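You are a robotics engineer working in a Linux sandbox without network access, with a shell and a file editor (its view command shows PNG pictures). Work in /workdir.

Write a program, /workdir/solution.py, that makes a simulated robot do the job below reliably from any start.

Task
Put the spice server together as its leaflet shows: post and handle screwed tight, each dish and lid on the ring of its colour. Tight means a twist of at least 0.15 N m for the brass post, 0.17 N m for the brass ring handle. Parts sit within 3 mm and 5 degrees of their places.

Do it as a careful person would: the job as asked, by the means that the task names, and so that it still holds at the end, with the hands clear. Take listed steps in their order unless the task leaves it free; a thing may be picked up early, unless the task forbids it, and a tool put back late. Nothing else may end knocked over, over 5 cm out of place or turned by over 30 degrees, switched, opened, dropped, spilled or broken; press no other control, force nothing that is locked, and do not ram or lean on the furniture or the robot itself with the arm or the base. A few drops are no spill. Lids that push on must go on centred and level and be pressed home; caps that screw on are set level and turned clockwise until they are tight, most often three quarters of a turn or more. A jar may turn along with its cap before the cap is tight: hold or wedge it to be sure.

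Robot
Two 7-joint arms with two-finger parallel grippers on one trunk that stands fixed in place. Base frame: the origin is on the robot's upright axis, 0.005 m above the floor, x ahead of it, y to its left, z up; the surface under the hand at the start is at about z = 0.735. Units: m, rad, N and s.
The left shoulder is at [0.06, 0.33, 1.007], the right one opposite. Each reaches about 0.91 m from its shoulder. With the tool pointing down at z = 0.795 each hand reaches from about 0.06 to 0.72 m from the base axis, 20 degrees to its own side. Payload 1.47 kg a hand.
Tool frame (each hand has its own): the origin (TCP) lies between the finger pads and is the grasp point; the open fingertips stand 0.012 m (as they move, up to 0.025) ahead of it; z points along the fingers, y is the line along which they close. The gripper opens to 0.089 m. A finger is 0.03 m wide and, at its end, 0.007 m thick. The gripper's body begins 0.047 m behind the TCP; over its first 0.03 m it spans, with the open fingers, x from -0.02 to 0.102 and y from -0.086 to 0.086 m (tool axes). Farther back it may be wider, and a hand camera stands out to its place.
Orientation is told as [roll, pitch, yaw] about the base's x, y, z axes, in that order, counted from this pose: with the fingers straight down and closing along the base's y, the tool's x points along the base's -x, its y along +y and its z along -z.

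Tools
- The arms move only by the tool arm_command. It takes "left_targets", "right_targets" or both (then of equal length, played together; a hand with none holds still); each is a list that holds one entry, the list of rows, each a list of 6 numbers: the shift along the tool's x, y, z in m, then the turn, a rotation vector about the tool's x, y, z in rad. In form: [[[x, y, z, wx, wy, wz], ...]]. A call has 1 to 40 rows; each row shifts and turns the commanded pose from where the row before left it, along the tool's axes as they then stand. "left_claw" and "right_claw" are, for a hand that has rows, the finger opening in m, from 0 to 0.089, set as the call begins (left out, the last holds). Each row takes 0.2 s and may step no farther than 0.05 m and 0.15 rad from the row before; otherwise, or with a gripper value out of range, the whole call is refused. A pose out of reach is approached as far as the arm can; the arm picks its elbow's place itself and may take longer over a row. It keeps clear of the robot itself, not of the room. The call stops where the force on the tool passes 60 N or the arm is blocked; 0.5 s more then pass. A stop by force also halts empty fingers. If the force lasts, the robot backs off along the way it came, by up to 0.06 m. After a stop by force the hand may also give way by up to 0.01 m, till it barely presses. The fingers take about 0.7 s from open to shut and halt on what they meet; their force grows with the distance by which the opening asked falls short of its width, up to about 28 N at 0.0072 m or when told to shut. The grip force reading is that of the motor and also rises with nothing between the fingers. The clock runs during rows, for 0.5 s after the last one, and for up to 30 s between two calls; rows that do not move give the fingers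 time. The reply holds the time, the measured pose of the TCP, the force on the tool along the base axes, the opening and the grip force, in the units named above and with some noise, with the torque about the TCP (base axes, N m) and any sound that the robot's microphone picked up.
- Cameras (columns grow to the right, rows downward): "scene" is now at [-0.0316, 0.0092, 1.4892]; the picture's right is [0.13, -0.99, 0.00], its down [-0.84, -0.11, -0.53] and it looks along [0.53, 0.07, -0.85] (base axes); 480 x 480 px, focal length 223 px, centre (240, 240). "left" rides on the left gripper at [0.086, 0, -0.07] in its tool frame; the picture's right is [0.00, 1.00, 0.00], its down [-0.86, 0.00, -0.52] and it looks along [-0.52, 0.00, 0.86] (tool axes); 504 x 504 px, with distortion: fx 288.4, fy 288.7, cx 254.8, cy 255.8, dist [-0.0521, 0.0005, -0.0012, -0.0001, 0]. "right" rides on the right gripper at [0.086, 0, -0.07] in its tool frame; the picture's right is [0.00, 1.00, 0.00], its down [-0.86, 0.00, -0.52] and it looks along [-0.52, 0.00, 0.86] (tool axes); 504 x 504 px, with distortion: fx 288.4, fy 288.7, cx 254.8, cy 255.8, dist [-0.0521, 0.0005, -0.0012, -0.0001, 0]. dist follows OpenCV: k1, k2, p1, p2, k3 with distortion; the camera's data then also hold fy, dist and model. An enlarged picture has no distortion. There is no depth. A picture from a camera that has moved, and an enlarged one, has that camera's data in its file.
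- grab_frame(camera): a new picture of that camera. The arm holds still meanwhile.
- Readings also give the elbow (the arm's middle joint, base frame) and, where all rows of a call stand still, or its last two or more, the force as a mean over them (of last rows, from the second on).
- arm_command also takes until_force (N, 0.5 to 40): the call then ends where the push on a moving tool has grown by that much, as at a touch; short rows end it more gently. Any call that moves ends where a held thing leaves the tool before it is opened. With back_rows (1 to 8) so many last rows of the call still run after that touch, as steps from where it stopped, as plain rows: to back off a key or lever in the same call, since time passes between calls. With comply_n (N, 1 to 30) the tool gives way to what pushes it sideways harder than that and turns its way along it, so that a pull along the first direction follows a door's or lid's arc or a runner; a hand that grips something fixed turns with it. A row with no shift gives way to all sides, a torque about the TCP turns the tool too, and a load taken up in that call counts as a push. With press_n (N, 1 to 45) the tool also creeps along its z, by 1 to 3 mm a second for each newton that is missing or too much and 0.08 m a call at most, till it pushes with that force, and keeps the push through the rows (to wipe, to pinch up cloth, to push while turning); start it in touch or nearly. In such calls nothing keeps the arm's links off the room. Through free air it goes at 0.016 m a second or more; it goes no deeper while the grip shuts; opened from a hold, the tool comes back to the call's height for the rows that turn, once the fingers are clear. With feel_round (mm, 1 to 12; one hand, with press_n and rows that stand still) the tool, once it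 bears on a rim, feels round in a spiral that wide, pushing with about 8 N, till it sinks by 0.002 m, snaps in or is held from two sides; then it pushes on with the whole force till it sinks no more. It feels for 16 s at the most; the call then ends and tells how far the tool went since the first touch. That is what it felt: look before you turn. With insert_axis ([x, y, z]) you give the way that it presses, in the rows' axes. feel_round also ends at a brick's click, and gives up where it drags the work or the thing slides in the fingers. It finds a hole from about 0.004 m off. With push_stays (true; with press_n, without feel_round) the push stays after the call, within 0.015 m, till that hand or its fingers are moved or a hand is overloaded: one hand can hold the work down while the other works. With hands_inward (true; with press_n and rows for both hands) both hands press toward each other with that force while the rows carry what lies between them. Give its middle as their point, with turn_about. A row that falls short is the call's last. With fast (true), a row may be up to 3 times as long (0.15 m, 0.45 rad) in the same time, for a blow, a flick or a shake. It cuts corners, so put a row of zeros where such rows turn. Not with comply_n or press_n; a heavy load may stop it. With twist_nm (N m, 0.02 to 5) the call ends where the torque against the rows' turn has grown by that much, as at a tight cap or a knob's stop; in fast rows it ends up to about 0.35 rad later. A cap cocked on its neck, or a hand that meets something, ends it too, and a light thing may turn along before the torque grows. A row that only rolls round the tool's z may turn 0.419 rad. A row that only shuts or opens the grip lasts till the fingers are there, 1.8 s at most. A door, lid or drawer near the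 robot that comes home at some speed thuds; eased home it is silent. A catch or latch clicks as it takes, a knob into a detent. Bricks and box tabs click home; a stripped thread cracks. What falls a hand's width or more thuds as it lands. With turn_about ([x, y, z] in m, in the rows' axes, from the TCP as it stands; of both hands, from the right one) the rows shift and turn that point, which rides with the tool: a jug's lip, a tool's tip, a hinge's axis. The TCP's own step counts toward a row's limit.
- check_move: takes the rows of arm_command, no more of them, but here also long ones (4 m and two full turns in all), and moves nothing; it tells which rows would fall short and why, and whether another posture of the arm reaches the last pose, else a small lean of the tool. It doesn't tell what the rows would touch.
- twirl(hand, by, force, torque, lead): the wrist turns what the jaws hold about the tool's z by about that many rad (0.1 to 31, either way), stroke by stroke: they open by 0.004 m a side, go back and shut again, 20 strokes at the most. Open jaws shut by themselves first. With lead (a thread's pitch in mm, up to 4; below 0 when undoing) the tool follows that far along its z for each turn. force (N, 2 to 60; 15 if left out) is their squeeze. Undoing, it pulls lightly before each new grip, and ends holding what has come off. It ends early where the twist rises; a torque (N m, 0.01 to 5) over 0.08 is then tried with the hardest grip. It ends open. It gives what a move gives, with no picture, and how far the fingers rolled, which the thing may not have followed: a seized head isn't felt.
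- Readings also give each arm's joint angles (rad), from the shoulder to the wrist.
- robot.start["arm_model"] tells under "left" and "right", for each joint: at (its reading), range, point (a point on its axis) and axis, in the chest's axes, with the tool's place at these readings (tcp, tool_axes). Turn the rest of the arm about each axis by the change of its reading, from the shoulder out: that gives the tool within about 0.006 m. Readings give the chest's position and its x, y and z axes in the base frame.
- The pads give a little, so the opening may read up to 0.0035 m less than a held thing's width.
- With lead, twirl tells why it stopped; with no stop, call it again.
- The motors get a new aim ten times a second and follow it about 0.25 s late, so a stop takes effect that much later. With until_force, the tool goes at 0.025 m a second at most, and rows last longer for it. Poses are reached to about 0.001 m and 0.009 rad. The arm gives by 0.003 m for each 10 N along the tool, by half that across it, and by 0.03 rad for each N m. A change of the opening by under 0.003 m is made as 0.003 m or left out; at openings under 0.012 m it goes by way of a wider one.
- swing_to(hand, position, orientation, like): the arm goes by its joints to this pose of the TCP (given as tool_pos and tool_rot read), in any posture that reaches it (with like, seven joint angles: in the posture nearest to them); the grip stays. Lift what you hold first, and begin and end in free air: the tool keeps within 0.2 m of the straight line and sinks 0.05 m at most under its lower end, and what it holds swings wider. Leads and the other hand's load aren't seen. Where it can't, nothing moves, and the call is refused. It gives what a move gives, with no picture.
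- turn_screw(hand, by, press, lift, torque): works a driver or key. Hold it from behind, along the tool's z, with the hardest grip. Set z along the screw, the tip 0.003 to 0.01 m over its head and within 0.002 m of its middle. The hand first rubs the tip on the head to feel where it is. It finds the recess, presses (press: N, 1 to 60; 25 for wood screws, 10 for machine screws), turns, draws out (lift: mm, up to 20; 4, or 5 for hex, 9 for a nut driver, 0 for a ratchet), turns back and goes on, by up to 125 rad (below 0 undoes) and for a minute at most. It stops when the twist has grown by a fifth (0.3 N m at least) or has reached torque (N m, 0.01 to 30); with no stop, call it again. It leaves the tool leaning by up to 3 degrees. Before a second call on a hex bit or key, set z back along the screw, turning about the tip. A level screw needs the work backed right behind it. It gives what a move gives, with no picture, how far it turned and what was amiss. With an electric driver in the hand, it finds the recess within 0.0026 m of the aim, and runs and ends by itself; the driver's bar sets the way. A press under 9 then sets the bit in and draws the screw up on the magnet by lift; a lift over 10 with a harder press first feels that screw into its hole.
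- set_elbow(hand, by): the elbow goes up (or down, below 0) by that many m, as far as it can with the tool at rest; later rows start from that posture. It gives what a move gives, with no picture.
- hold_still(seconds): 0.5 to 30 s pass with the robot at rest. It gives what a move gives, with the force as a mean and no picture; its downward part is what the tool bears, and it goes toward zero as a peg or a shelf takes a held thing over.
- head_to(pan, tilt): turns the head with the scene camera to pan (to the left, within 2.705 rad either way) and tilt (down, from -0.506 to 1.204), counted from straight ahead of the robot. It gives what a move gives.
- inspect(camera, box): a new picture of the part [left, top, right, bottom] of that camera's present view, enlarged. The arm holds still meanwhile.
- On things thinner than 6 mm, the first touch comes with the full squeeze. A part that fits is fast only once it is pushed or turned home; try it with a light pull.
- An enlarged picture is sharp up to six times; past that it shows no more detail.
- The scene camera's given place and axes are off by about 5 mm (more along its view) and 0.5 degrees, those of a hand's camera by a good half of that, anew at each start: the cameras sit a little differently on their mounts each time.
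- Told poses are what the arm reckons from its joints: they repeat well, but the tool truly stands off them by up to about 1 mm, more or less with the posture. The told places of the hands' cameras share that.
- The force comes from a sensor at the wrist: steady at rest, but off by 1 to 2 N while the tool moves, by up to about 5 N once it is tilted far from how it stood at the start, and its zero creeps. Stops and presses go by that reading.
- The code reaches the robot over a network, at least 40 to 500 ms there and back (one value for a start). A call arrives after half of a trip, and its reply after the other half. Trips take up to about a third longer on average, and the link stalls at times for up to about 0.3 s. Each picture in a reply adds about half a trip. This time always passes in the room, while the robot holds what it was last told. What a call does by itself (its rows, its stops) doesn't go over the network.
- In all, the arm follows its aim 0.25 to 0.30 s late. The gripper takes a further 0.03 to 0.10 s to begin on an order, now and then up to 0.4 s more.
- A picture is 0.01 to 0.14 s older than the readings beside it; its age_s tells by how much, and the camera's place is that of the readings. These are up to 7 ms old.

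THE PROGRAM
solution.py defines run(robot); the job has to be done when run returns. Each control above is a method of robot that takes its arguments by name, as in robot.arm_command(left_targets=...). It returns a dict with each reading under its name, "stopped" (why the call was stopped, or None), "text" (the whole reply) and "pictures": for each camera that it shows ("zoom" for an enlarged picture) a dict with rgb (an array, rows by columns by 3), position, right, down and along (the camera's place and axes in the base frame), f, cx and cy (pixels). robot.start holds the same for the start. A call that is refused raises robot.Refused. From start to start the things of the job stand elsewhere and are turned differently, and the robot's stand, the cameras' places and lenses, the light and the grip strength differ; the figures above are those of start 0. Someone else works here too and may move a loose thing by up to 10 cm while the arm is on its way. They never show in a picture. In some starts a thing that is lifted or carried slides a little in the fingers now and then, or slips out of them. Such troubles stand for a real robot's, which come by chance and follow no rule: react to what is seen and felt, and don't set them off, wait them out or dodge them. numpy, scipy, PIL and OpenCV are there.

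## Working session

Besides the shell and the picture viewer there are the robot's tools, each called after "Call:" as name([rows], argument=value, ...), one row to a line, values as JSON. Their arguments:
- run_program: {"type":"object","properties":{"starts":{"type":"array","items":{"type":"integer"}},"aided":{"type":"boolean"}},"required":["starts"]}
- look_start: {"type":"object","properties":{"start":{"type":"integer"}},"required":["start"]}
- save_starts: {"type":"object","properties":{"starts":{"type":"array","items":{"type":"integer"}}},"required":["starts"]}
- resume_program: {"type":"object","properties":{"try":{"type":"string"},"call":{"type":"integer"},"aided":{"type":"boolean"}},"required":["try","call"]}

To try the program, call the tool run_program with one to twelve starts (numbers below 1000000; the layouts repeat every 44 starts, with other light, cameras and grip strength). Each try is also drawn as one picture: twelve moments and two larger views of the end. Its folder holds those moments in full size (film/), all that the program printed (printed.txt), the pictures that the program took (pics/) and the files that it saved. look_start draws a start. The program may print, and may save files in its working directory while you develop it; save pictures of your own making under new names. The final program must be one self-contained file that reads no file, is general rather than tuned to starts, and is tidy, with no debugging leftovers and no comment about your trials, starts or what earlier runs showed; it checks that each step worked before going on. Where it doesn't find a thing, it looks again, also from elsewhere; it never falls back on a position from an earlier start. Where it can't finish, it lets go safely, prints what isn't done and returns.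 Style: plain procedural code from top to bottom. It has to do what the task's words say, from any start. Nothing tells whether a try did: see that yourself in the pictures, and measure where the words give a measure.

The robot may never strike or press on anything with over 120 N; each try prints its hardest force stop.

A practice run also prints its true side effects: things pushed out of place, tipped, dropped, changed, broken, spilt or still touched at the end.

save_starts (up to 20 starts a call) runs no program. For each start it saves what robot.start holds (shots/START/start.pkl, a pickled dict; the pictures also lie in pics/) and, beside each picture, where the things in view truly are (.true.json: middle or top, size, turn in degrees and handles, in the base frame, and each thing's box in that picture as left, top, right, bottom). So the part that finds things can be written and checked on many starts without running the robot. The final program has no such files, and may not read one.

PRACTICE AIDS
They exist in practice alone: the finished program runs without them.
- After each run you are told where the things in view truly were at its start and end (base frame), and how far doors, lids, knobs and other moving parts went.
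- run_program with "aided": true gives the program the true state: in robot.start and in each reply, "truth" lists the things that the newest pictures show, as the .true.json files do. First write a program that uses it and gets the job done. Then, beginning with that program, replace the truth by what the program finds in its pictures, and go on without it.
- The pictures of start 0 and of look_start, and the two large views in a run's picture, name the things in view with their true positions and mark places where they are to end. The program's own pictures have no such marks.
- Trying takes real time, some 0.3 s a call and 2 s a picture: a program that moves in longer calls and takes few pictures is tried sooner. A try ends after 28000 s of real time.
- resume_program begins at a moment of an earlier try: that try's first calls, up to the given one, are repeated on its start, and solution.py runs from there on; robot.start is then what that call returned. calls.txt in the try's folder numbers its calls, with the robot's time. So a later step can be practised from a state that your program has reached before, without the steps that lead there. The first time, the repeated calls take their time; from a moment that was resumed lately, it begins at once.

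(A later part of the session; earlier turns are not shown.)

Call:
run_program(starts=[4420,4404,4406,4408,4410,4413,4419,4421,4422,4423,4426,4428])

```text
start 4420: the program ran to its end; ended at 1160 s after 747 calls; force stops 0; side effects: none; picture: runs/047_start4420/film.png
truly, at the start (base frame, m): round cedar stand middle [0.695, 0.118, 0.772], turned 175.0 degrees; blue salt dish middle [0.632, 0.337, 0.771], turned -24.0 degrees; small blue cone lid middle [0.758, -0.113, 0.783], turned 136.0 degrees; green cumin dish middle [0.786, 0.347, 0.758], turned -78.0 degrees; small green cone lid middle [0.57, -0.125, 0.783], turned -153.0 degrees; yellow paprika dish middle [0.531, 0.078, 0.771], turned 34.0 degrees; small yellow cone lid middle [0.523, -0.042, 0.783], turned -174.0 degrees; brass post middle [0.701, 0.291, 0.769], turned 27.0 degrees; brass ring handle middle [0.45, 0.063, 0.761], turned -111.0 degrees; grey wooden board middle [0.6, 0.104, 0.748], turned -88.0 degrees
truly, at the end (base frame, m): round cedar stand middle [0.693, 0.119, 0.772], turned 168.0 degrees; blue salt dish middle [0.743, 0.075, 0.792], turned -130.0 degrees; small blue cone lid middle [0.742, 0.076, 0.83], turned 136.0 degrees; green cumin dish middle [0.706, 0.184, 0.792], turned -139.0 degrees; small green cone lid middle [0.706, 0.184, 0.83], turned 159.0 degrees; yellow paprika dish middle [0.63, 0.098, 0.792], turned 34.0 degrees; small yellow cone lid middle [0.63, 0.098, 0.83], turned -160.0 degrees; brass post middle [0.693, 0.119, 0.834], turned 3.0 degrees; brass ring handle middle [0.693, 0.119, 0.907], turned -56.0 degrees
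Looking again: a swing ended early: stopped (left hand): the held thing left the tool; the commanded pose is n
Looking again: the green lid is not where it was.
The spice server is put together.
real 2707 cpu 216 pics 277

start 4404: the program ran to its end; ended at 1340 s after 657 calls; force stops 0; side effects: none; picture: runs/047_start4404/film.png
truly, at the start (base frame, m): round cedar stand middle [0.567, -0.009, 0.765], turned -178.0 degrees; blue salt dish middle [0.511, 0.266, 0.764], turned 75.0 degrees; small blue cone lid middle [0.573, -0.182, 0.775], turned 147.0 degrees; green cumin dish middle [0.605, 0.185, 0.764], turned -172.0 degrees; small green cone lid middle [0.456, -0.165, 0.775], turned -101.0 degrees; yellow paprika dish middle [0.382, 0.186, 0.764], turned 40.0 degrees; small yellow cone lid middle [0.321, -0.126, 0.775], turned -56.0 degrees; brass post middle [0.324, 0.012, 0.754], turned -153.0 degrees; brass ring handle middle [0.371, -0.05, 0.756], turned 70.0 degrees; grey wooden board middle [0.488, 0.023, 0.742], turned -101.0 degrees; crank knob middle [0.559, -0.481, 0.754], turned -99.0 degrees; red napkin middle [0.71, -0.326, 0.761], its own corners [[0.77, -0.242, 0.738], [0.692, -0.294, 0.737], [0.68, -0.436, 0.737], [0.769, -0.295, 0.737]], 17% lying open
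truly, at the end (base frame, m): round cedar stand middle [0.564, -0.008, 0.765], turned 176.0 degrees; blue salt dish middle [0.618, -0.044, 0.784], turned 119.0 degrees; small blue cone lid middle [0.618, -0.044, 0.822], turned 160.0 degrees; green cumin dish middle [0.568, 0.058, 0.784], turned -141.0 degrees; small green cone lid middle [0.567, 0.058, 0.822], turned -87.0 degrees; yellow paprika dish middle [0.505, -0.037, 0.784], turned -21.0 degrees; small yellow cone lid middle [0.504, -0.036, 0.822], turned -87.0 degrees; brass post middle [0.564, -0.008, 0.826], turned 59.0 degrees; brass ring handle middle [0.564, -0.008, 0.898], turned 179.0 degrees
The spice server is put together.
real 2964 cpu 247 pics 240

start 4406: the program ran to its end; ended at 1230 s after 673 calls; force stops 0; side effects: none; picture: runs/047_start4406/film.png
truly, at the start (base frame, m): round cedar stand middle [0.449, 0.07, 0.775], turned -87.0 degrees; blue salt dish middle [0.376, 0.295, 0.774], turned 90.0 degrees; small blue cone lid middle [0.499, -0.081, 0.785], turned 171.0 degrees; green cumin dish middle [0.497, 0.345, 0.762], turned -94.0 degrees; small green cone lid middle [0.451, -0.196, 0.779], turned 23.0 degrees; yellow paprika dish middle [0.278, 0.295, 0.774], turned -84.0 degrees; small yellow cone lid middle [0.545, -0.191, 0.779], turned 138.0 degrees; brass post middle [0.289, 0.222, 0.772], turned 70.0 degrees; brass ring handle middle [0.42, -0.111, 0.766], turned -22.0 degrees; grey wooden board middle [0.403, 0.068, 0.752], turned -87.0 degrees; crank knob middle [0.561, -0.42, 0.764], turned -88.0 degrees; spice server leaflet middle [0.764, 0.133, 0.879], turned -98.0 degrees; red napkin middle [0.681, -0.24, 0.771], its own corners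 [[0.724, -0.145, 0.748], [0.657, -0.211, 0.747], [0.672, -0.353, 0.747], [0.733, -0.197, 0.747]], 17% lying open; hopper cover middle [0.666, -0.41, 0.756], turned -88.0 degrees; mill drawer middle [0.567, -0.514, 0.764], turned -88.0 degrees
truly, at the end (base frame, m): round cedar stand middle [0.448, 0.072, 0.775], turned -97.0 degrees; blue salt dish middle [0.486, 0.122, 0.794], turned 76.0 degrees; small blue cone lid middle [0.486, 0.122, 0.83], turned -116.0 degrees; green cumin dish middle [0.385, 0.08, 0.794], turned -63.0 degrees; small green cone lid middle [0.384, 0.08, 0.83], turned 84.0 degrees; yellow paprika dish middle [0.472, 0.014, 0.794], turned -114.0 degrees; small yellow cone lid middle [0.473, 0.014, 0.83], turned -73.0 degrees; brass post middle [0.448, 0.072, 0.834], turned -42.0 degrees; brass ring handle middle [0.448, 0.072, 0.903], turned 136.0 degrees; grey wooden board middle [0.404, 0.068, 0.752], turned -87.0 degrees
Looking again: the green dish is not where it was.
The spice server is put together.
real 2814 cpu 269 pics 250

start 4408: the program ran to its end; ended at 1262 s after 712 calls; force stops 0; side effects: none; picture: runs/047_start4408/film.png
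truly, at the start (base frame, m): round cedar stand middle [0.573, 0.088, 0.761], turned 70.0 degrees; blue salt dish middle [0.507, 0.331, 0.76], turned 13.0 degrees; small blue cone lid middle [0.664, -0.097, 0.77], turned -143.0 degrees; green cumin dish middle [0.594, 0.341, 0.76], turned 74.0 degrees; small green cone lid middle [0.532, -0.092, 0.77], turned -20.0 degrees; yellow paprika dish middle [0.415, 0.298, 0.76], turned -91.0 degrees; small yellow cone lid middle [0.435, -0.094, 0.77], turned -91.0 degrees; brass post middle [0.387, 0.204, 0.757], turned 119.0 degrees; brass ring handle middle [0.381, 0.1, 0.752], turned -82.0 degrees; grey wooden board middle [0.506, 0.106, 0.738], turned -91.0 degrees; crank knob middle [0.645, -0.332, 0.749], turned -87.0 degrees; red napkin middle [0.763, -0.151, 0.756], its own corners [[0.806, -0.057, 0.733], [0.739, -0.123, 0.732], [0.755, -0.265, 0.732], [0.815, -0.109, 0.732]], 17% lying open; mill drawer middle [0.651, -0.427, 0.748], turned -87.0 degrees
truly, at the end (base frame, m): round cedar stand middle [0.574, 0.089, 0.761], turned 62.0 degrees; blue salt dish middle [0.521, 0.057, 0.779], turned -16.0 degrees; small blue cone lid middle [0.521, 0.057, 0.814], turned -129.0 degrees; green cumin dish middle [0.628, 0.061, 0.779], turned 3.0 degrees; small green cone lid middle [0.628, 0.061, 0.814], turned 54.0 degrees; yellow paprika dish middle [0.571, 0.151, 0.779], turned -95.0 degrees; small yellow cone lid middle [0.571, 0.15, 0.814], turned -82.0 degrees; brass post middle [0.574, 0.089, 0.818], turned -100.0 degrees; brass ring handle middle [0.574, 0.089, 0.885], turned -99.0 degrees
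The spice server is put together.
real 2910 cpu 235 pics 258

start 4410: the program ran to its end; ended at 1041 s after 671 calls; force stops 0; side effects: none; picture: runs/047_start4410/film.png
truly, at the start (base frame, m): round cedar stand middle [0.599, 0.015, 0.76], turned -85.0 degrees; blue salt dish middle [0.547, 0.195, 0.759], turned -85.0 degrees; small blue cone lid middle [0.699, -0.147, 0.769], turned -86.0 degrees; green cumin dish middle [0.705, 0.29, 0.747], turned 111.0 degrees; small green cone lid middle [0.595, -0.174, 0.769], turned -58.0 degrees; yellow paprika dish middle [0.404, 0.192, 0.759], turned -119.0 degrees; small yellow cone lid middle [0.463, -0.172, 0.769], turned -79.0 degrees; brass post middle [0.465, 0.063, 0.756], turned 115.0 degrees; brass ring handle middle [0.632, 0.151, 0.752], turned -59.0 degrees; grey wooden board middle [0.557, 0.012, 0.738], turned -85.0 degrees
truly, at the end (base frame, m): round cedar stand middle [0.6, 0.013, 0.76], turned -99.0 degrees; blue salt dish middle [0.638, 0.059, 0.777], turned -25.0 degrees; small blue cone lid middle [0.638, 0.059, 0.812], turned -57.0 degrees; green cumin dish middle [0.542, 0.022, 0.777], turned 81.0 degrees; small green cone lid middle [0.541, 0.022, 0.812], turned -43.0 degrees; yellow paprika dish middle [0.622, -0.043, 0.777], turned -180.0 degrees; small yellow cone lid middle [0.622, -0.042, 0.812], turned -65.0 degrees; brass post middle [0.6, 0.013, 0.815], turned -78.0 degrees; brass ring handle middle [0.6, 0.013, 0.88], turned -72.0 degrees
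The spice server is put together.
real 2472 cpu 211 pics 249

start 4413: the program ran to its end; ended at 1102 s after 648 calls; force stops 0; side effects: none; picture: runs/047_start4413/film.png
truly, at the start (base frame, m): round cedar stand middle [0.5, 0.209, 0.773], turned -155.0 degrees; blue salt dish middle [0.302, 0.295, 0.772], turned -82.0 degrees; small blue cone lid middle [0.632, 0.042, 0.784], turned 20.0 degrees; green cumin dish middle [0.574, 0.436, 0.772], turned -42.0 degrees; small green cone lid middle [0.613, -0.082, 0.778], turned 23.0 degrees; yellow paprika dish middle [0.327, 0.389, 0.772], turned -100.0 degrees; small yellow cone lid middle [0.423, -0.023, 0.784], turned -168.0 degrees; brass post middle [0.351, -0.06, 0.77], turned -83.0 degrees; brass ring handle middle [0.346, 0.044, 0.764], turned 160.0 degrees; grey wooden board middle [0.463, 0.168, 0.75], turned -79.0 degrees
truly, at the end (base frame, m): round cedar stand middle [0.5, 0.21, 0.773], turned -156.0 degrees; blue salt dish middle [0.565, 0.202, 0.793], turned -98.0 degrees; small blue cone lid middle [0.565, 0.202, 0.831], turned 3.0 degrees; green cumin dish middle [0.473, 0.271, 0.793], turned -72.0 degrees; small green cone lid middle [0.474, 0.27, 0.831], turned 69.0 degrees; yellow paprika dish middle [0.461, 0.157, 0.793], turned 170.0 degrees; small yellow cone lid middle [0.461, 0.156, 0.831], turned -138.0 degrees; brass post middle [0.5, 0.21, 0.835], turned -147.0 degrees; brass ring handle middle [0.5, 0.21, 0.907], turned 15.0 degrees; grey wooden board middle [0.463, 0.168, 0.75], turned -79.0 degrees
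The spice server is put together.
real 2764 cpu 294 pics 237

start 4419: the program ran to its end; ended at 1083 s after 659 calls; force stops 0; side effects: none; picture: runs/047_start4419/film.png
truly, at the start (base frame, m): round cedar stand middle [0.592, 0.162, 0.775], turned 102.0 degrees; blue salt dish middle [0.391, 0.053, 0.774], turned -80.0 degrees; small blue cone lid middle [0.695, -0.135, 0.78], turned -44.0 degrees; green cumin dish middle [0.496, 0.312, 0.774], turned 17.0 degrees; small green cone lid middle [0.583, -0.128, 0.785], turned -64.0 degrees; yellow paprika dish middle [0.412, 0.298, 0.774], turned -101.0 degrees; small yellow cone lid middle [0.46, -0.11, 0.785], turned -78.0 degrees; brass post middle [0.567, 0.31, 0.769], turned 46.0 degrees; brass ring handle middle [0.399, -0.109, 0.766], turned 121.0 degrees; crank knob middle [0.725, -0.349, 0.761], turned -79.0 degrees; grey wooden board middle [0.512, 0.089, 0.751], turned -78.0 degrees; mill drawer middle [0.745, -0.442, 0.761], turned -79.0 degrees; red napkin middle [0.817, -0.153, 0.77], its own corners [[0.845, -0.053, 0.747], [0.789, -0.128, 0.746], [0.825, -0.266, 0.746], [0.862, -0.103, 0.746]], 17% lying open; hopper cover middle [0.827, -0.324, 0.755], turned -79.0 degrees
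truly, at the end (base frame, m): round cedar stand middle [0.592, 0.163, 0.775], turned 101.0 degrees; blue salt dish middle [0.571, 0.103, 0.794], turned -110.0 degrees; small blue cone lid middle [0.571, 0.103, 0.831], turned 43.0 degrees; green cumin dish middle [0.655, 0.175, 0.794], turned 76.0 degrees; small green cone lid middle [0.655, 0.175, 0.831], turned -138.0 degrees; yellow paprika dish middle [0.55, 0.211, 0.794], turned -11.0 degrees; small yellow cone lid middle [0.55, 0.21, 0.831], turned -47.0 degrees; brass post middle [0.592, 0.163, 0.834], turned 81.0 degrees; brass ring handle middle [0.592, 0.163, 0.905], turned 48.0 degrees
The spice server is put together.
real 2523 cpu 187 pics 243

start 4421: the program ran to its end; ended at 1183 s after 726 calls; force stops 0; side effects: none; picture: runs/047_start4421/film.png
truly, at the start (base frame, m): round cedar stand middle [0.559, 0.056, 0.769], turned -94.0 degrees; blue salt dish middle [0.395, 0.292, 0.768], turned 110.0 degrees; small blue cone lid middle [0.663, -0.164, 0.778], turned -135.0 degrees; green cumin dish middle [0.543, 0.234, 0.768], turned -126.0 degrees; small green cone lid middle [0.497, -0.09, 0.778], turned 80.0 degrees; yellow paprika dish middle [0.383, 0.02, 0.768], turned 28.0 degrees; small yellow cone lid middle [0.363, -0.09, 0.778], turned 112.0 degrees; brass post middle [0.349, -0.163, 0.765], turned 18.0 degrees; brass ring handle middle [0.376, 0.19, 0.761], turned 122.0 degrees; grey wooden board middle [0.51, 0.059, 0.747], turned -94.0 degrees; crank knob middle [0.615, -0.429, 0.758], turned -95.0 degrees; red napkin middle [0.757, -0.266, 0.765], its own corners [[0.812, -0.178, 0.742], [0.737, -0.235, 0.741], [0.734, -0.377, 0.741], [0.814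, -0.231, 0.741]], 17% lying open
truly, at the end (base frame, m): round cedar stand middle [0.559, 0.059, 0.769], turned -99.0 degrees; blue salt dish middle [0.596, 0.106, 0.787], turned -176.0 degrees; small blue cone lid middle [0.595, 0.106, 0.821], turned -105.0 degrees; green cumin dish middle [0.5, 0.068, 0.787], turned -36.0 degrees; small green cone lid middle [0.499, 0.068, 0.821], turned 125.0 degrees; yellow paprika dish middle [0.581, 0.004, 0.787], turned 62.0 degrees; small yellow cone lid middle [0.581, 0.004, 0.821], turned 158.0 degrees; brass post middle [0.559, 0.059, 0.825], turned 159.0 degrees; brass ring handle middle [0.559, 0.059, 0.89], turned 107.0 degrees
Looking again: the blue dish is not where it was.
The spice server is put together.
real 2773 cpu 250 pics 273

start 4422: the program ran to its end; ended at 988 s after 614 calls; force stops 0; side effects: none; picture: runs/047_start4422/film.png
truly, at the start (base frame, m): round cedar stand middle [0.514, 0.14, 0.776], turned -97.0 degrees; blue salt dish middle [0.351, 0.256, 0.775], turned -61.0 degrees; small blue cone lid middle [0.529, -0.012, 0.786], turned 69.0 degrees; green cumin dish middle [0.634, 0.283, 0.775], turned -120.0 degrees; small green cone lid middle [0.45, -0.098, 0.786], turned 4.0 degrees; yellow paprika dish middle [0.376, 0.395, 0.775], turned 129.0 degrees; small yellow cone lid middle [0.357, 0.002, 0.786], turned 24.0 degrees; brass post middle [0.31, 0.144, 0.768], turned 152.0 degrees; brass ring handle middle [0.488, 0.363, 0.767], turned -3.0 degrees; grey wooden board middle [0.471, 0.145, 0.752], turned -97.0 degrees; red napkin middle [0.693, -0.213, 0.771], its own corners [[0.751, -0.126, 0.748], [0.674, -0.181, 0.747], [0.667, -0.323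, 0.747], [0.752, -0.179, 0.747]], 17% lying open; crank knob middle [0.547, -0.372, 0.765], turned -97.0 degrees; spice server leaflet middle [0.799, 0.102, 0.879], turned -91.0 degrees
truly, at the end (base frame, m): round cedar stand middle [0.514, 0.144, 0.776], turned -99.0 degrees; blue salt dish middle [0.556, 0.194, 0.796], turned -45.0 degrees; small blue cone lid middle [0.557, 0.193, 0.834], turned 26.0 degrees; green cumin dish middle [0.449, 0.154, 0.796], turned -150.0 degrees; small green cone lid middle [0.449, 0.154, 0.834], turned 34.0 degrees; yellow paprika dish middle [0.538, 0.081, 0.796], turned 84.0 degrees; small yellow cone lid middle [0.538, 0.082, 0.834], turned 55.0 degrees; brass post middle [0.514, 0.144, 0.838], turned -170.0 degrees; brass ring handle middle [0.514, 0.144, 0.911], turned -166.0 degrees; grey wooden board middle [0.471, 0.145, 0.752], turned -97.0 degrees; crank knob middle [0.547, -0.372, 0.765], turned -97.0 degrees
The spice server is put together.
real 2385 cpu 188 pics 225

start 4423: the program ran to its end; ended at 1125 s after 652 calls; force stops 0; side effects: none; picture: runs/047_start4423/film.png
truly, at the start (base frame, m): round cedar stand middle [0.51, 0.116, 0.769], turned 81.0 degrees; blue salt dish middle [0.451, 0.296, 0.768], turned 80.0 degrees; small blue cone lid middle [0.555, -0.092, 0.778], turned 110.0 degrees; green cumin dish middle [0.585, 0.332, 0.768], turned -97.0 degrees; small green cone lid middle [0.329, 0.042, 0.778], turned 123.0 degrees; yellow paprika dish middle [0.308, 0.217, 0.768], turned -164.0 degrees; small yellow cone lid middle [0.29, -0.056, 0.778], turned -71.0 degrees; brass post middle [0.371, 0.368, 0.762], turned 62.0 degrees; brass ring handle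 middle [0.306, -0.139, 0.761], turned 160.0 degrees; grey wooden board middle [0.44, 0.102, 0.747], turned -95.0 degrees; red napkin middle [0.681, -0.233, 0.766], its own corners [[0.735, -0.144, 0.743], [0.66, -0.202, 0.742], [0.658, -0.344, 0.742], [0.738, -0.197, 0.742]], 17% lying open; crank knob middle [0.54, -0.397, 0.759], turned -95.0 degrees; spice server leaflet middle [0.777, 0.119, 0.874], turned -95.0 degrees; hopper cover middle [0.645, -0.401, 0.751], turned -95.0 degrees
truly, at the end (base frame, m): round cedar stand middle [0.509, 0.116, 0.769], turned 81.0 degrees; blue salt dish middle [0.472, 0.069, 0.787], turned -11.0 degrees; small blue cone lid middle [0.471, 0.069, 0.822], turned 123.0 degrees; green cumin dish middle [0.569, 0.106, 0.787], turned -127.0 degrees; small green cone lid middle [0.569, 0.106, 0.822], turned 154.0 degrees; yellow paprika dish middle [0.488, 0.171, 0.787], turned -14.0 degrees; small yellow cone lid middle [0.487, 0.17, 0.822], turned -27.0 degrees; brass post middle [0.509, 0.116, 0.825], turned -82.0 degrees; brass ring handle middle [0.509, 0.116, 0.891], turned 83.0 degrees; grey wooden board middle [0.44, 0.103, 0.747], turned -95.0 degrees; crank knob middle [0.54, -0.397, 0.759], turned -95.0 degrees
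The spice server is put together.
real 2668 cpu 234 pics 237

start 4426: the program ran to its end; ended at 1184 s after 654 calls; force stops 0; side effects: none; picture: runs/047_start4426/film.png
truly, at the start (base frame, m): round cedar stand middle [0.505, -0.05, 0.769], turned 1.0 degrees; blue salt dish middle [0.442, 0.249, 0.768], turned 10.0 degrees; small blue cone lid middle [0.599, -0.243, 0.778], turned 67.0 degrees; green cumin dish middle [0.595, 0.232, 0.768], turned -133.0 degrees; small green cone lid middle [0.343, 0.005, 0.778], turned -23.0 degrees; yellow paprika dish middle [0.305, 0.136, 0.768], turned -73.0 degrees; small yellow cone lid middle [0.303, -0.197, 0.778], turned 118.0 degrees; brass post middle [0.439, -0.239, 0.762], turned -180.0 degrees; brass ring handle middle [0.45, 0.138, 0.76], turned 88.0 degrees; grey wooden board middle [0.437, 0.002, 0.746], turned -91.0 degrees; crank knob middle [0.571, -0.474, 0.756], turned -90.0 degrees; red napkin middle [0.699, -0.3, 0.765], its own corners [[0.746, -0.208, 0.742], [0.676, -0.27, 0.741], [0.685, -0.413, 0.741], [0.753, -0.26, 0.741]], 17% lying open; hopper cover middle [0.676, -0.47, 0.749], turned -90.0 degrees; mill drawer middle [0.572, -0.569, 0.756], turned -90.0 degrees; spice server leaflet middle [0.752, 0.042, 0.873], turned -91.0 degrees
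truly, at the end (base frame, m): round cedar stand middle [0.504, -0.049, 0.769], turned -2.0 degrees; blue salt dish middle [0.452, -0.017, 0.787], turned 85.0 degrees; small blue cone lid middle [0.451, -0.017, 0.822], turned 68.0 degrees; green cumin dish middle [0.501, -0.11, 0.787], turned 2.0 degrees; small green cone lid middle [0.502, -0.109, 0.822], turned -40.0 degrees; yellow paprika dish middle [0.558, -0.02, 0.787], turned 122.0 degrees; small yellow cone lid middle [0.558, -0.021, 0.822], turned 118.0 degrees; brass post middle [0.504, -0.049, 0.826], turned -105.0 degrees; brass ring handle middle [0.504, -0.049, 0.893], turned -2.0 degrees
Looking again: the yellow dish is not where it was.
The spice server is put together.
real 2804 cpu 229 pics 241

start 4428: the program ran to its end; ended at 1229 s after 674 calls; force stops 0; side effects: none; picture: runs/047_start4428/film.png
truly, at the start (base frame, m): round cedar stand middle [0.585, 0.038, 0.759], turned -117.0 degrees; blue salt dish middle [0.384, 0.093, 0.758], turned 157.0 degrees; small blue cone lid middle [0.623, -0.197, 0.769], turned 168.0 degrees; green cumin dish middle [0.63, 0.251, 0.758], turned 78.0 degrees; small green cone lid middle [0.472, -0.124, 0.769], turned -140.0 degrees; yellow paprika dish middle [0.419, 0.178, 0.758], turned 71.0 degrees; small yellow cone lid middle [0.309, -0.168, 0.769], turned 6.0 degrees; brass post middle [0.674, 0.175, 0.756], turned -101.0 degrees; brass ring handle middle [0.546, 0.211, 0.751], turned 29.0 degrees; grey wooden board middle [0.499, 0.036, 0.738], turned -102.0 degrees; crank knob middle [0.556, -0.462, 0.748], turned -100.0 degrees; red napkin middle [0.71, -0.31, 0.757], its own corners [[0.772, -0.227,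 0.734], [0.693, -0.277, 0.733], [0.678, -0.419, 0.733], [0.77, -0.279, 0.733]], 17% lying open
truly, at the end (base frame, m): round cedar stand middle [0.582, 0.036, 0.759], turned -123.0 degrees; blue salt dish middle [0.635, 0.062, 0.777], turned -97.0 degrees; small blue cone lid middle [0.635, 0.062, 0.811], turned 64.0 degrees; green cumin dish middle [0.532, 0.068, 0.777], turned 48.0 degrees; small green cone lid middle [0.532, 0.067, 0.811], turned -79.0 degrees; yellow paprika dish middle [0.578, -0.023, 0.777], turned 57.0 degrees; small yellow cone lid middle [0.577, -0.023, 0.811], turned -69.0 degrees; brass post middle [0.582, 0.036, 0.815], turned -18.0 degrees; brass ring handle middle [0.582, 0.036, 0.88], turned -142.0 degrees
The spice server is put together.
real 2819 cpu 209 pics 243
```

```bash
cd /workdir; for s in 4420 4406 4421 4426; do echo "== $s"; grep -B3 -A4 "Looking" runs/047_start$s/log.txt | grep -v "None None" | cut -c1-130; done; cat dev/ends.py; ls runs/047_start4420
```

```text
== 4420
    refit post 0.98 0.98 0.96 2.0 [ 0.1 -0.  -0.1] 0.0 45
   down False [-0.  -0.1 -0.3] False [0.2 0.2 0. ] 1.3
    refit post 0.96 0.96 0.98 0.38 [ 0.3 -0.2 -1.1] 0.3 46
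Looking again: a swing ended early: stopped (left hand): the held thing left the tool; the commanded pose is now the measured one.
    closer post [727. 263. 766.] 85 0.59 0.65 0.93 0.93 0.89 2.86 True 55
    closer post [727. 263. 766.] 85 0.59 0.65 0.93 0.93 0.89 2.86 True 55
survey 125.2 ss:0.00 bd:0.53 bl:0.63 gd:0.47 gl:0.66 yd:0.56 yl:0.71 hh:0.57 pp:0.65
post 125.2
--
  plan green lid left 0.13 13.0 (18, 32)
    refit green lid 0.01 0.02 0.16 0.99 [-0.7  1.5  0.5] 1.1 222
Looking again: the green lid is not where it was.
    closer green lid [634. -48. 783.] 0 0.65 0.75 0.84 0.89 0.9 3.0 True 234
survey 1028.8 ss:0.00 bl:0.65 gl:0.75 pp:[0.2 0.2 0. ]0.0 hh:[-0.1 -0.  -0.1]0.2 yd:[-0.8 -0.6 -0. ]0.0 gd:[-1.5 -0.4  0.6]0.1 bd:
blue lid 1028.8
  plan blue lid right 0.85 -39.0 (18, 32)
== 4406
  plan green dish left 0.52 13.0 (57, 71)
    refit green dish 0.19 0.25 0.36 1.0 [-0.2  0.4  1.8] 4.1 132
Looking again: the green dish is not where it was.
    closer green dish [449. 367. 763.] 0 0.53 0.53 0.67 0.82 0.82 3.0 True 144
survey 819.5 ss:0.00 bd:0.41 bl:0.60 gl:0.64 yl:0.71 gd:0.53 pp:[-0.  0.  0.]0.0 hh:[-0.1  0.  -0.1]0.4 yd:[-0.2 -0.4  0.4]0.1
blue dish 819.5
  plan blue dish left 0.49 -13.0 (57, 71)
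== 4421
    refit blue dish 0.87 0.93 0.88 1.0 [-0.6  0.2 -1.1] 1.0 175
    refit blue dish 0.87 0.92 0.88 1.0 [-0. -0. -0.] 0.0 175
    refit blue dish 0.27 0.24 0.66 0.94 [12.  10.1 16.8] 23.9 176
Looking again: the blue dish is not where it was.
    closer blue dish [390. 215. 769.] 0 0.53 0.59 0.72 0.85 0.85 3.0 True 188
survey 914.8 ss:0.00 bl:0.64 gl:0.69 yl:0.67 bd:0.59 pp:[0.1 0.1 0. ]0.0 hh:[ 0.  0. -0.]0.2 yd:[ 0.3 -0.5  0.1]0.0 gd:[-0.6  0.1 
blue dish 914.8
  plan blue dish left 1.19 -13.0 (54, 68)
== 4426
  plan yellow dish left 0.61 13.0 (55, 69)
    refit yellow dish 0.04 0.07 0.02 1.0 [-1.4 -1.6  1.7] 1.9 102
Looking again: the yellow dish is not where it was.
    closer yellow dish [359.  95. 769.] 0 0.64 0.69 0.81 0.88 0.87 3.0 True 114
survey 688.5 ss:0.00 bd:0.46 bl:0.39 gd:0.59 gl:0.76 yl:0.82 yd:0.69 pp:[ 0. -0.  0.]0.0 hh:[-0.1 -0.1  0. ]0.2
green dish 688.5
  plan green dish left 0.79 0.0 (55, 69)
import sys,glob
from PIL import Image,ImageDraw
ds=sorted(glob.glob(f'/workdir/runs/{sys.argv[1]}_start*')); S=250
M=Image.new('RGB',(6*S,((len(ds)+5)//6)*S))
for k,d in enumerate(ds):
    f=sorted(glob.glob(d+'/pics/*.png'))[-1]
    im=Image.open(f).convert('RGB').resize((S,S),Image.LANCZOS); ImageDraw.Draw(im).text((4,4),d.split('start')[1],fill=(255,0,0)); M.paste(im,(k%6*S,k//6*S))
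M.save('/tmp/m.png')
calls.txt
film
film.png
log.pkl
log.txt
pics
printed.txt
solution.py
```

Call:
run_program(starts=[4431,4432,4434,4436,4437,4438,4441,4418,4411,4414,4439,4412])

```text
start 4431: the program ran to its end; ended at 1029 s after 637 calls; force stops 0; side effects: none; picture: runs/048_start4431/film.png
truly, at the start (base frame, m): round cedar stand middle [0.529, 0.045, 0.76], turned -172.0 degrees; blue salt dish middle [0.379, 0.304, 0.759], turned 155.0 degrees; small blue cone lid middle [0.531, -0.185, 0.77], turned -143.0 degrees; green cumin dish middle [0.576, 0.323, 0.759], turned 21.0 degrees; small green cone lid middle [0.438, -0.198, 0.77], turned 103.0 degrees; yellow paprika dish middle [0.302, 0.211, 0.759], turned 138.0 degrees; small yellow cone lid middle [0.315, -0.163, 0.77], turned -25.0 degrees; brass post middle [0.342, 0.1, 0.756], turned 108.0 degrees; brass ring handle middle [0.298, -0.071, 0.751], turned -57.0 degrees; crank knob middle [0.566, -0.428, 0.747], turned -91.0 degrees; grey wooden board middle [0.431, 0.063, 0.737], turned -91.0 degrees; red napkin middle [0.695, -0.254, 0.756], its own corners [[0.743, -0.162, 0.733], [0.672, -0.224, 0.732], [0.68, -0.367, 0.732], [0.749, -0.214, 0.732]], 17% lying open; hopper cover middle [0.671, -0.424, 0.741], turned -91.0 degrees; mill drawer middle [0.567, -0.523, 0.749], turned -91.0 degrees; spindle sleeve middle [0.766, -0.43, 0.753], turned -91.0 degrees; grinding ring middle [0.69, -0.524, 0.74], turned -91.0 degrees
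truly, at the end (base frame, m): round cedar stand middle [0.529, 0.041, 0.76], turned -174.0 degrees; blue salt dish middle [0.587, 0.014, 0.779], turned 155.0 degrees; small blue cone lid middle [0.587, 0.014, 0.816], turned -123.0 degrees; green cumin dish middle [0.522, 0.104, 0.779], turned -12.0 degrees; small green cone lid middle [0.522, 0.105, 0.816], turned 135.0 degrees; yellow paprika dish middle [0.477, 0.003, 0.779], turned 3.0 degrees; small yellow cone lid middle [0.477, 0.004, 0.816], turned -116.0 degrees; brass post middle [0.529, 0.041, 0.82], turned -179.0 degrees; brass ring handle middle [0.529, 0.041, 0.891], turned 72.0 degrees
The spice server is put together.
real 2075 cpu 223 pics 228

start 4432: the program ran to its end; ended at 1206 s after 664 calls; force stops 0; side effects: none; picture: runs/048_start4432/film.png
truly, at the start (base frame, m): round cedar stand middle [0.543, -0.017, 0.773], turned 80.0 degrees; blue salt dish middle [0.494, 0.16, 0.772], turned 79.0 degrees; small blue cone lid middle [0.513, -0.248, 0.782], turned -98.0 degrees; green cumin dish middle [0.638, 0.225, 0.772], turned -88.0 degrees; small green cone lid middle [0.434, -0.159, 0.782], turned 96.0 degrees; yellow paprika dish middle [0.375, 0.014, 0.772], turned -88.0 degrees; small yellow cone lid middle [0.317, -0.183, 0.782], turned 105.0 degrees; brass post middle [0.391, -0.23, 0.769], turned 63.0 degrees; brass ring handle middle [0.438, 0.217, 0.765], turned 60.0 degrees; red napkin middle [0.676, -0.336, 0.769], its own corners [[0.738, -0.253, 0.746], [0.658, -0.304, 0.745], [0.644, -0.446, 0.745], [0.736, -0.306, 0.745]], 17% lying open; grey wooden board middle [0.479, -0.003, 0.751], turned -96.0 degrees; crank knob middle [0.522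, -0.488, 0.761], turned -99.0 degrees; hopper cover middle [0.627, -0.501, 0.754], turned -99.0 degrees; mill drawer middle [0.509, -0.583, 0.763], turned -99.0 degrees; spindle sleeve middle [0.72, -0.521, 0.764], turned -99.0 degrees; spice server leaflet middle [0.815, -0.022, 0.877], turned -102.0 degrees
truly, at the end (base frame, m): round cedar stand middle [0.538, -0.015, 0.773], turned 72.0 degrees; blue salt dish middle [0.494, -0.055, 0.791], turned 48.0 degrees; small blue cone lid middle [0.494, -0.055, 0.825], turned -112.0 degrees; green cumin dish middle [0.595, -0.033, 0.791], turned 167.0 degrees; small green cone lid middle [0.595, -0.033, 0.825], turned 110.0 degrees; yellow paprika dish middle [0.525, 0.044, 0.791], turned -73.0 degrees; small yellow cone lid middle [0.525, 0.044, 0.825], turned 165.0 degrees; brass post middle [0.538, -0.015, 0.829], turned -18.0 degrees; brass ring handle middle [0.538, -0.015, 0.894], turned -71.0 degrees
The spice server is put together.
real 2207 cpu 221 pics 240

start 4434: the program ran to its end; ended at 1116 s after 636 calls; force stops 0; side effects: none; picture: runs/048_start4434/film.png
truly, at the start (base frame, m): round cedar stand middle [0.56, 0.118, 0.774], turned 75.0 degrees; blue salt dish middle [0.514, 0.293, 0.773], turned -30.0 degrees; small blue cone lid middle [0.383, 0.142, 0.783], turned 81.0 degrees; green cumin dish middle [0.637, 0.358, 0.773], turned -132.0 degrees; small green cone lid middle [0.481, -0.078, 0.783], turned -98.0 degrees; yellow paprika dish middle [0.415, 0.308, 0.773], turned 110.0 degrees; small yellow cone lid middle [0.384, -0.116, 0.783], turned -77.0 degrees; brass post middle [0.413, 0.392, 0.767], turned 4.0 degrees; brass ring handle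 middle [0.355, -0.026, 0.766], turned -154.0 degrees; grey wooden board middle [0.505, 0.124, 0.752], turned -98.0 degrees
truly, at the end (base frame, m): round cedar stand middle [0.559, 0.12, 0.774], turned 74.0 degrees; blue salt dish middle [0.516, 0.078, 0.792], turned -15.0 degrees; small blue cone lid middle [0.516, 0.079, 0.827], turned 34.0 degrees; green cumin dish middle [0.616, 0.104, 0.792], turned -116.0 degrees; small green cone lid middle [0.616, 0.104, 0.827], turned -25.0 degrees; yellow paprika dish middle [0.545, 0.178, 0.792], turned 20.0 degrees; small yellow cone lid middle [0.544, 0.178, 0.827], turned -46.0 degrees; brass post middle [0.559, 0.12, 0.83], turned -149.0 degrees; brass ring handle middle [0.559, 0.12, 0.896], turned -2.0 degrees; grey wooden board middle [0.505, 0.124, 0.752], turned -98.0 degrees; crank knob middle [0.561, -0.394, 0.762], turned -99.0 degrees
The spice server is put together.
real 2039 cpu 195 pics 234

start 4436: the program ran to its end; ended at 1177 s after 668 calls; force stops 0; side effects: none; picture: runs/048_start4436/film.png
truly, at the start (base frame, m): round cedar stand middle [0.574, 0.028, 0.759], turned -154.0 degrees; blue salt dish middle [0.539, 0.219, 0.758], turned -1.0 degrees; small blue cone lid middle [0.6, -0.222, 0.768], turned -155.0 degrees; green cumin dish middle [0.64, 0.259, 0.758], turned 93.0 degrees; small green cone lid middle [0.418, -0.178, 0.768], turned -71.0 degrees; yellow paprika dish middle [0.431, 0.293, 0.758], turned 35.0 degrees; small yellow cone lid middle [0.377, 0.01, 0.768], turned 45.0 degrees; brass post middle [0.63, 0.193, 0.755], turned 6.0 degrees; brass ring handle middle [0.362, 0.21, 0.748], turned -99.0 degrees; grey wooden board middle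 [0.499, 0.042, 0.736], turned -96.0 degrees; crank knob middle [0.582, -0.455, 0.747], turned -97.0 degrees; red napkin middle [0.73, -0.298, 0.755], its own corners [[0.789, -0.212, 0.732], [0.711, -0.266, 0.731], [0.702, -0.408, 0.731], [0.789, -0.265, 0.731]], 17% lying open; hopper cover middle [0.687, -0.464, 0.74], turned -97.0 degrees; mill drawer middle [0.572, -0.55, 0.748], turned -97.0 degrees; spindle sleeve middle [0.78, -0.481, 0.75], turned -97.0 degrees; grinding ring middle [0.694, -0.565, 0.739], turned -97.0 degrees
truly, at the end (base frame, m): round cedar stand middle [0.574, 0.031, 0.759], turned -163.0 degrees; blue salt dish middle [0.636, 0.017, 0.777], turned 103.0 degrees; small blue cone lid middle [0.636, 0.017, 0.813], turned 87.0 degrees; green cumin dish middle [0.556, 0.091, 0.777], turned 108.0 degrees; small green cone lid middle [0.556, 0.092, 0.813], turned -41.0 degrees; yellow paprika dish middle [0.532, -0.015, 0.777], turned 6.0 degrees; small yellow cone lid middle [0.532, -0.015, 0.813], turned 60.0 degrees; brass post middle [0.574, 0.031, 0.817], turned -115.0 degrees; brass ring handle middle [0.574, 0.031, 0.886], turned -109.0 degrees
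The spice server is put together.
real 2063 cpu 183 pics 237

start 4437: the program ran to its end; ended at 1017 s after 620 calls; force stops 0; side effects: none; picture: runs/048_start4437/film.png
truly, at the start (base frame, m): round cedar stand middle [0.659, 0.116, 0.759], turned -163.0 degrees; blue salt dish middle [0.704, 0.424, 0.758], turned -18.0 degrees; small blue cone lid middle [0.806, -0.063, 0.763], turned 72.0 degrees; green cumin dish middle [0.522, 0.235, 0.758], turned 100.0 degrees; small green cone lid middle [0.658, -0.071, 0.769], turned 43.0 degrees; yellow paprika dish middle [0.45, 0.354, 0.758], turned 47.0 degrees; small yellow cone lid middle [0.568, -0.121, 0.763], turned -49.0 degrees; brass post middle [0.446, 0.261, 0.755], turned -88.0 degrees; brass ring handle middle [0.518, 0.02, 0.751], turned 110.0 degrees; grey wooden board middle [0.589, 0.152, 0.736], turned -76.0 degrees
truly, at the end (base frame, m): round cedar stand middle [0.662, 0.119, 0.759], turned -172.0 degrees; blue salt dish middle [0.719, 0.096, 0.778], turned 42.0 degrees; small blue cone lid middle [0.718, 0.096, 0.813], turned 177.0 degrees; green cumin dish middle [0.652, 0.181, 0.778], turned 86.0 degrees; small green cone lid middle [0.652, 0.18, 0.813], turned 44.0 degrees; yellow paprika dish middle [0.613, 0.08, 0.778], turned -57.0 degrees; small yellow cone lid middle [0.612, 0.08, 0.813], turned 24.0 degrees; brass post middle [0.662, 0.119, 0.817], turned -41.0 degrees; brass ring handle middle [0.662, 0.119, 0.885], turned 115.0 degrees
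The spice server is put together.
real 1959 cpu 194 pics 225

start 4438: the program ran to its end; ended at 1118 s after 701 calls; force stops 0; side effects: none; picture: runs/048_start4438/film.png
truly, at the start (base frame, m): round cedar stand middle [0.646, 0.13, 0.76], turned -85.0 degrees; blue salt dish middle [0.484, 0.103, 0.759], turned 108.0 degrees; small blue cone lid middle [0.727, -0.094, 0.769], turned -15.0 degrees; green cumin dish middle [0.701, 0.296, 0.759], turned -170.0 degrees; small green cone lid middle [0.61, -0.047, 0.769], turned 165.0 degrees; yellow paprika dish middle [0.455, 0.259, 0.759], turned 81.0 degrees; small yellow cone lid middle [0.502, -0.149, 0.763], turned 133.0 degrees; brass post middle [0.523, 0.176, 0.756], turned 6.0 degrees; brass ring handle middle [0.473, 0.002, 0.751], turned 179.0 degrees; grey wooden board middle [0.603, 0.126, 0.737], turned -85.0 degrees
truly, at the end (base frame, m): round cedar stand middle [0.645, 0.13, 0.76], turned -86.0 degrees; blue salt dish middle [0.672, 0.186, 0.778], turned -176.0 degrees; small blue cone lid middle [0.672, 0.185, 0.814], turned -60.0 degrees; green cumin dish middle [0.582, 0.126, 0.778], turned 148.0 degrees; small green cone lid middle [0.582, 0.126, 0.814], turned -180.0 degrees; yellow paprika dish middle [0.679, 0.078, 0.778], turned 50.0 degrees; small yellow cone lid middle [0.679, 0.078, 0.814], turned -78.0 degrees; brass post middle [0.645, 0.13, 0.818], turned 165.0 degrees; brass ring handle middle [0.645, 0.13, 0.886], turned -111.0 degrees
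Looking again: the green dish is not where it was.
The spice server is put together.
real 2028 cpu 243 pics 251

start 4441: the program ran to its end; ended at 1131 s after 633 calls; force stops 0; side effects: none; picture: runs/048_start4441/film.png
truly, at the start (base frame, m): round cedar stand middle [0.461, 0.121, 0.778], turned 170.0 degrees; blue salt dish middle [0.356, 0.369, 0.777], turned 21.0 degrees; small blue cone lid middle [0.564, -0.065, 0.788], turned 31.0 degrees; green cumin dish middle [0.526, 0.393, 0.777], turned 109.0 degrees; small green cone lid middle [0.406, -0.154, 0.775], turned 170.0 degrees; yellow paprika dish middle [0.247, 0.394, 0.777], turned -113.0 degrees; small yellow cone lid middle [0.283, -0.115, 0.788], turned 155.0 degrees; brass post middle [0.316, 0.017, 0.774], turned -5.0 degrees; brass ring handle middle [0.252, 0.086, 0.769], turned -12.0 degrees; grey wooden board middle [0.401, 0.15, 0.755], turned -86.0 degrees; spice server leaflet middle [0.745, 0.203, 0.881], turned -85.0 degrees; crank knob middle [0.57, -0.33, 0.764], turned -86.0 degrees
truly, at the end (base frame, m): round cedar stand middle [0.46, 0.121, 0.778], turned 161.0 degrees; blue salt dish middle [0.502, 0.072, 0.797], turned -9.0 degrees; small blue cone lid middle [0.501, 0.073, 0.834], turned 16.0 degrees; green cumin dish middle [0.481, 0.182, 0.797], turned 94.0 degrees; small green cone lid middle [0.481, 0.182, 0.834], turned -162.0 degrees; yellow paprika dish middle [0.397, 0.109, 0.797], turned 97.0 degrees; small yellow cone lid middle [0.397, 0.108, 0.834], turned -160.0 degrees; brass post middle [0.46, 0.121, 0.838], turned -179.0 degrees; brass ring handle middle [0.46, 0.121, 0.908], turned 170.0 degrees; grey wooden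 board middle [0.401, 0.15, 0.755], turned -87.0 degrees; crank knob middle [0.57, -0.33, 0.764], turned -86.0 degrees
The spice server is put together.
real 2045 cpu 180 pics 228

start 4418: the program ran to its end; ended at 1277 s after 682 calls; force stops 0; side effects: none; picture: runs/048_start4418/film.png
truly, at the start (base frame, m): round cedar stand middle [0.71, 0.152, 0.759], turned -173.0 degrees; blue salt dish middle [0.618, 0.34, 0.758], turned -15.0 degrees; small blue cone lid middle [0.704, -0.143, 0.764], turned -150.0 degrees; green cumin dish middle [0.504, 0.23, 0.758], turned 33.0 degrees; small green cone lid middle [0.514, -0.05, 0.769], turned -16.0 degrees; yellow paprika dish middle [0.522, 0.35, 0.758], turned 44.0 degrees; small yellow cone lid middle [0.798, -0.046, 0.763], turned 5.0 degrees; brass post middle [0.641, -0.045, 0.756], turned 88.0 degrees; brass ring handle middle [0.486, 0.021, 0.75], turned 73.0 degrees; grey wooden board middle [0.625, 0.128, 0.736], turned -96.0 degrees; crank knob middle [0.717, -0.373, 0.746], turned -96.0 degrees
truly, at the end (base frame, m): round cedar stand middle [0.71, 0.151, 0.759], turned 177.0 degrees; blue salt dish middle [0.764, 0.117, 0.778], turned 30.0 degrees; small blue cone lid middle [0.765, 0.117, 0.815], turned -15.0 degrees; green cumin dish middle [0.713, 0.214, 0.778], turned 3.0 degrees; small green cone lid middle [0.713, 0.214, 0.815], turned -1.0 degrees; yellow paprika dish middle [0.654, 0.122, 0.778], turned 29.0 degrees; small yellow cone lid middle [0.654, 0.122, 0.815], turned 93.0 degrees; brass post middle [0.71, 0.151, 0.819], turned 75.0 degrees; brass ring handle middle [0.71, 0.151, 0.889], turned -113.0 degrees
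The spice server is put together.
real 2260 cpu 197 pics 240

start 4411: the program ran to its end; ended at 1284 s after 674 calls; force stops 0; side effects: none; picture: runs/048_start4411/film.png
truly, at the start (base frame, m): round cedar stand middle [0.677, 0.102, 0.778], turned 110.0 degrees; blue salt dish middle [0.626, 0.358, 0.765], turned -29.0 degrees; small blue cone lid middle [0.683, -0.191, 0.776], turned -129.0 degrees; green cumin dish middle [0.734, 0.314, 0.777], turned 137.0 degrees; small green cone lid middle [0.472, -0.162, 0.782], turned -151.0 degrees; yellow paprika dish middle [0.495, 0.306, 0.777], turned 74.0 degrees; small yellow cone lid middle [0.473, -0.05, 0.788], turned -128.0 degrees; brass post middle [0.486, 0.109, 0.774], turned -65.0 degrees; brass ring handle middle [0.48, 0.202, 0.769], turned 61.0 degrees; grey wooden board middle [0.591, 0.091, 0.755], turned -93.0 degrees
truly, at the end (base frame, m): round cedar stand middle [0.678, 0.104, 0.778], turned 109.0 degrees; blue salt dish middle [0.666, 0.042, 0.797], turned 167.0 degrees; small blue cone lid middle [0.665, 0.041, 0.833], turned -113.0 degrees; green cumin dish middle [0.738, 0.124, 0.797], turned 122.0 degrees; small green cone lid middle [0.738, 0.125, 0.833], turned -135.0 degrees; yellow paprika dish middle [0.63, 0.145, 0.797], turned 178.0 degrees; small yellow cone lid middle [0.631, 0.145, 0.833], turned -53.0 degrees; brass post middle [0.678, 0.104, 0.837], turned -45.0 degrees; brass ring handle middle [0.678, 0.104, 0.906], turned 126.0 degrees
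Looking again: the yellow dish is not where it was.
The spice server is put together.
real 2202 cpu 226 pics 248

start 4414: the program ran to its end; ended at 1155 s after 701 calls; force stops 0; side effects: none; picture: runs/048_start4414/film.png
truly, at the start (base frame, m): round cedar stand middle [0.584, 0.093, 0.779], turned 16.0 degrees; blue salt dish middle [0.464, 0.301, 0.778], turned -78.0 degrees; small blue cone lid middle [0.633, -0.124, 0.789], turned -116.0 degrees; green cumin dish middle [0.584, 0.259, 0.778], turned -141.0 degrees; small green cone lid middle [0.515, -0.13, 0.789], turned -83.0 degrees; yellow paprika dish middle [0.341, 0.249, 0.778], turned -170.0 degrees; small yellow cone lid middle [0.406, -0.041, 0.789], turned -39.0 degrees; brass post middle [0.613, 0.362, 0.762], turned 72.0 degrees; brass ring handle middle [0.396, 0.167, 0.77], turned -140.0 degrees; grey wooden board middle [0.487, 0.063, 0.755], turned -83.0 degrees
truly, at the end (base frame, m): round cedar stand middle [0.585, 0.095, 0.779], turned 14.0 degrees; blue salt dish middle [0.523, 0.113, 0.798], turned -79.0 degrees; small blue cone lid middle [0.523, 0.113, 0.836], turned -116.0 degrees; green cumin dish middle [0.6, 0.032, 0.798], turned 159.0 degrees; small green cone lid middle [0.6, 0.031, 0.836], turned -39.0 degrees; yellow paprika dish middle [0.631, 0.14, 0.798], turned -140.0 degrees; small yellow cone lid middle [0.631, 0.14, 0.836], turned -9.0 degrees; brass post middle [0.585, 0.095, 0.839], turned -2.0 degrees; brass ring handle middle [0.585, 0.095, 0.91], turned 137.0 degrees
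The spice server is put together.
real 2049 cpu 383 pics 262

start 4439: the program ran to its end; ended at 1199 s after 715 calls; force stops 0; side effects: none; picture: runs/048_start4439/film.png
truly, at the start (base frame, m): round cedar stand middle [0.539, 0.128, 0.774], turned -98.0 degrees; blue salt dish middle [0.362, 0.158, 0.773], turned -29.0 degrees; small blue cone lid middle [0.652, -0.051, 0.778], turned -106.0 degrees; green cumin dish middle [0.381, 0.263, 0.773], turned -173.0 degrees; small green cone lid middle [0.474, -0.102, 0.783], turned 157.0 degrees; yellow paprika dish middle [0.641, 0.356, 0.773], turned -11.0 degrees; small yellow cone lid middle [0.596, -0.15, 0.778], turned -167.0 degrees; brass post middle [0.687, 0.087, 0.759], turned -32.0 degrees; brass ring handle middle [0.468, 0.003, 0.766], turned 148.0 degrees; grey wooden board middle [0.497, 0.134, 0.752], turned -98.0 degrees; crank knob middle [0.571, -0.37, 0.764], turned -98.0 degrees
truly, at the end (base frame, m): round cedar stand middle [0.537, 0.132, 0.774], turned -99.0 degrees; blue salt dish middle [0.575, 0.178, 0.792], turned -14.0 degrees; small blue cone lid middle [0.575, 0.178, 0.827], turned 118.0 degrees; green cumin dish middle [0.477, 0.141, 0.792], turned -39.0 degrees; small green cone lid middle [0.477, 0.141, 0.827], turned 140.0 degrees; yellow paprika dish middle [0.558, 0.076, 0.792], turned 64.0 degrees; small yellow cone lid middle [0.558, 0.076, 0.827], turned 15.0 degrees; brass post middle [0.537, 0.132, 0.83], turned -15.0 degrees; brass ring handle middle [0.537, 0.132, 0.896], turned -78.0 degrees; grey wooden board middle [0.497, 0.134, 0.752], turned -98.0 degrees; crank knob middle [0.571, -0.37, 0.764], turned -98.0 degrees
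The spice server is put together.
real 2290 cpu 375 pics 265

start 4412: the program ran to its end; ended at 1173 s after 676 calls; force stops 0; side effects: none; picture: runs/048_start4412/film.png
truly, at the start (base frame, m): round cedar stand middle [0.582, 0.102, 0.775], turned -97.0 degrees; blue salt dish middle [0.575, 0.275, 0.774], turned 71.0 degrees; small blue cone lid middle [0.556, -0.115, 0.785], turned -124.0 degrees; green cumin dish middle [0.696, 0.264, 0.774], turned 141.0 degrees; small green cone lid middle [0.41, -0.141, 0.779], turned -143.0 degrees; yellow paprika dish middle [0.454, 0.34, 0.774], turned -177.0 degrees; small yellow cone lid middle [0.71, -0.085, 0.778], turned -16.0 degrees; brass post middle [0.398, 0.266, 0.766], turned -122.0 degrees; brass ring handle middle [0.395, -0.023, 0.767], turned -152.0 degrees; grey wooden board middle [0.537, 0.107, 0.753], turned -97.0 degrees; crank knob middle [0.62, -0.395, 0.763], turned -97.0 degrees; red napkin middle [0.766, -0.236, 0.772], its own corners [[0.824, -0.15, 0.748], [0.747, -0.204, 0.747], [0.74, -0.347, 0.747], [0.825, -0.202, 0.747]], 17% lying open
truly, at the end (base frame, m): round cedar stand middle [0.576, 0.102, 0.775], turned -97.0 degrees; blue salt dish middle [0.614, 0.151, 0.794], turned 101.0 degrees; small blue cone lid middle [0.614, 0.151, 0.829], turned -168.0 degrees; green cumin dish middle [0.515, 0.11, 0.794], turned 126.0 degrees; small green cone lid middle [0.515, 0.11, 0.829], turned -36.0 degrees; yellow paprika dish middle [0.6, 0.046, 0.794], turned 123.0 degrees; small yellow cone lid middle [0.6, 0.045, 0.829], turned 89.0 degrees; brass post middle [0.576, 0.102, 0.833], turned -130.0 degrees; brass ring handle middle [0.576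, 0.102, 0.9], turned -92.0 degrees
The spice server is put together.
real 2183 cpu 238 pics 246
```

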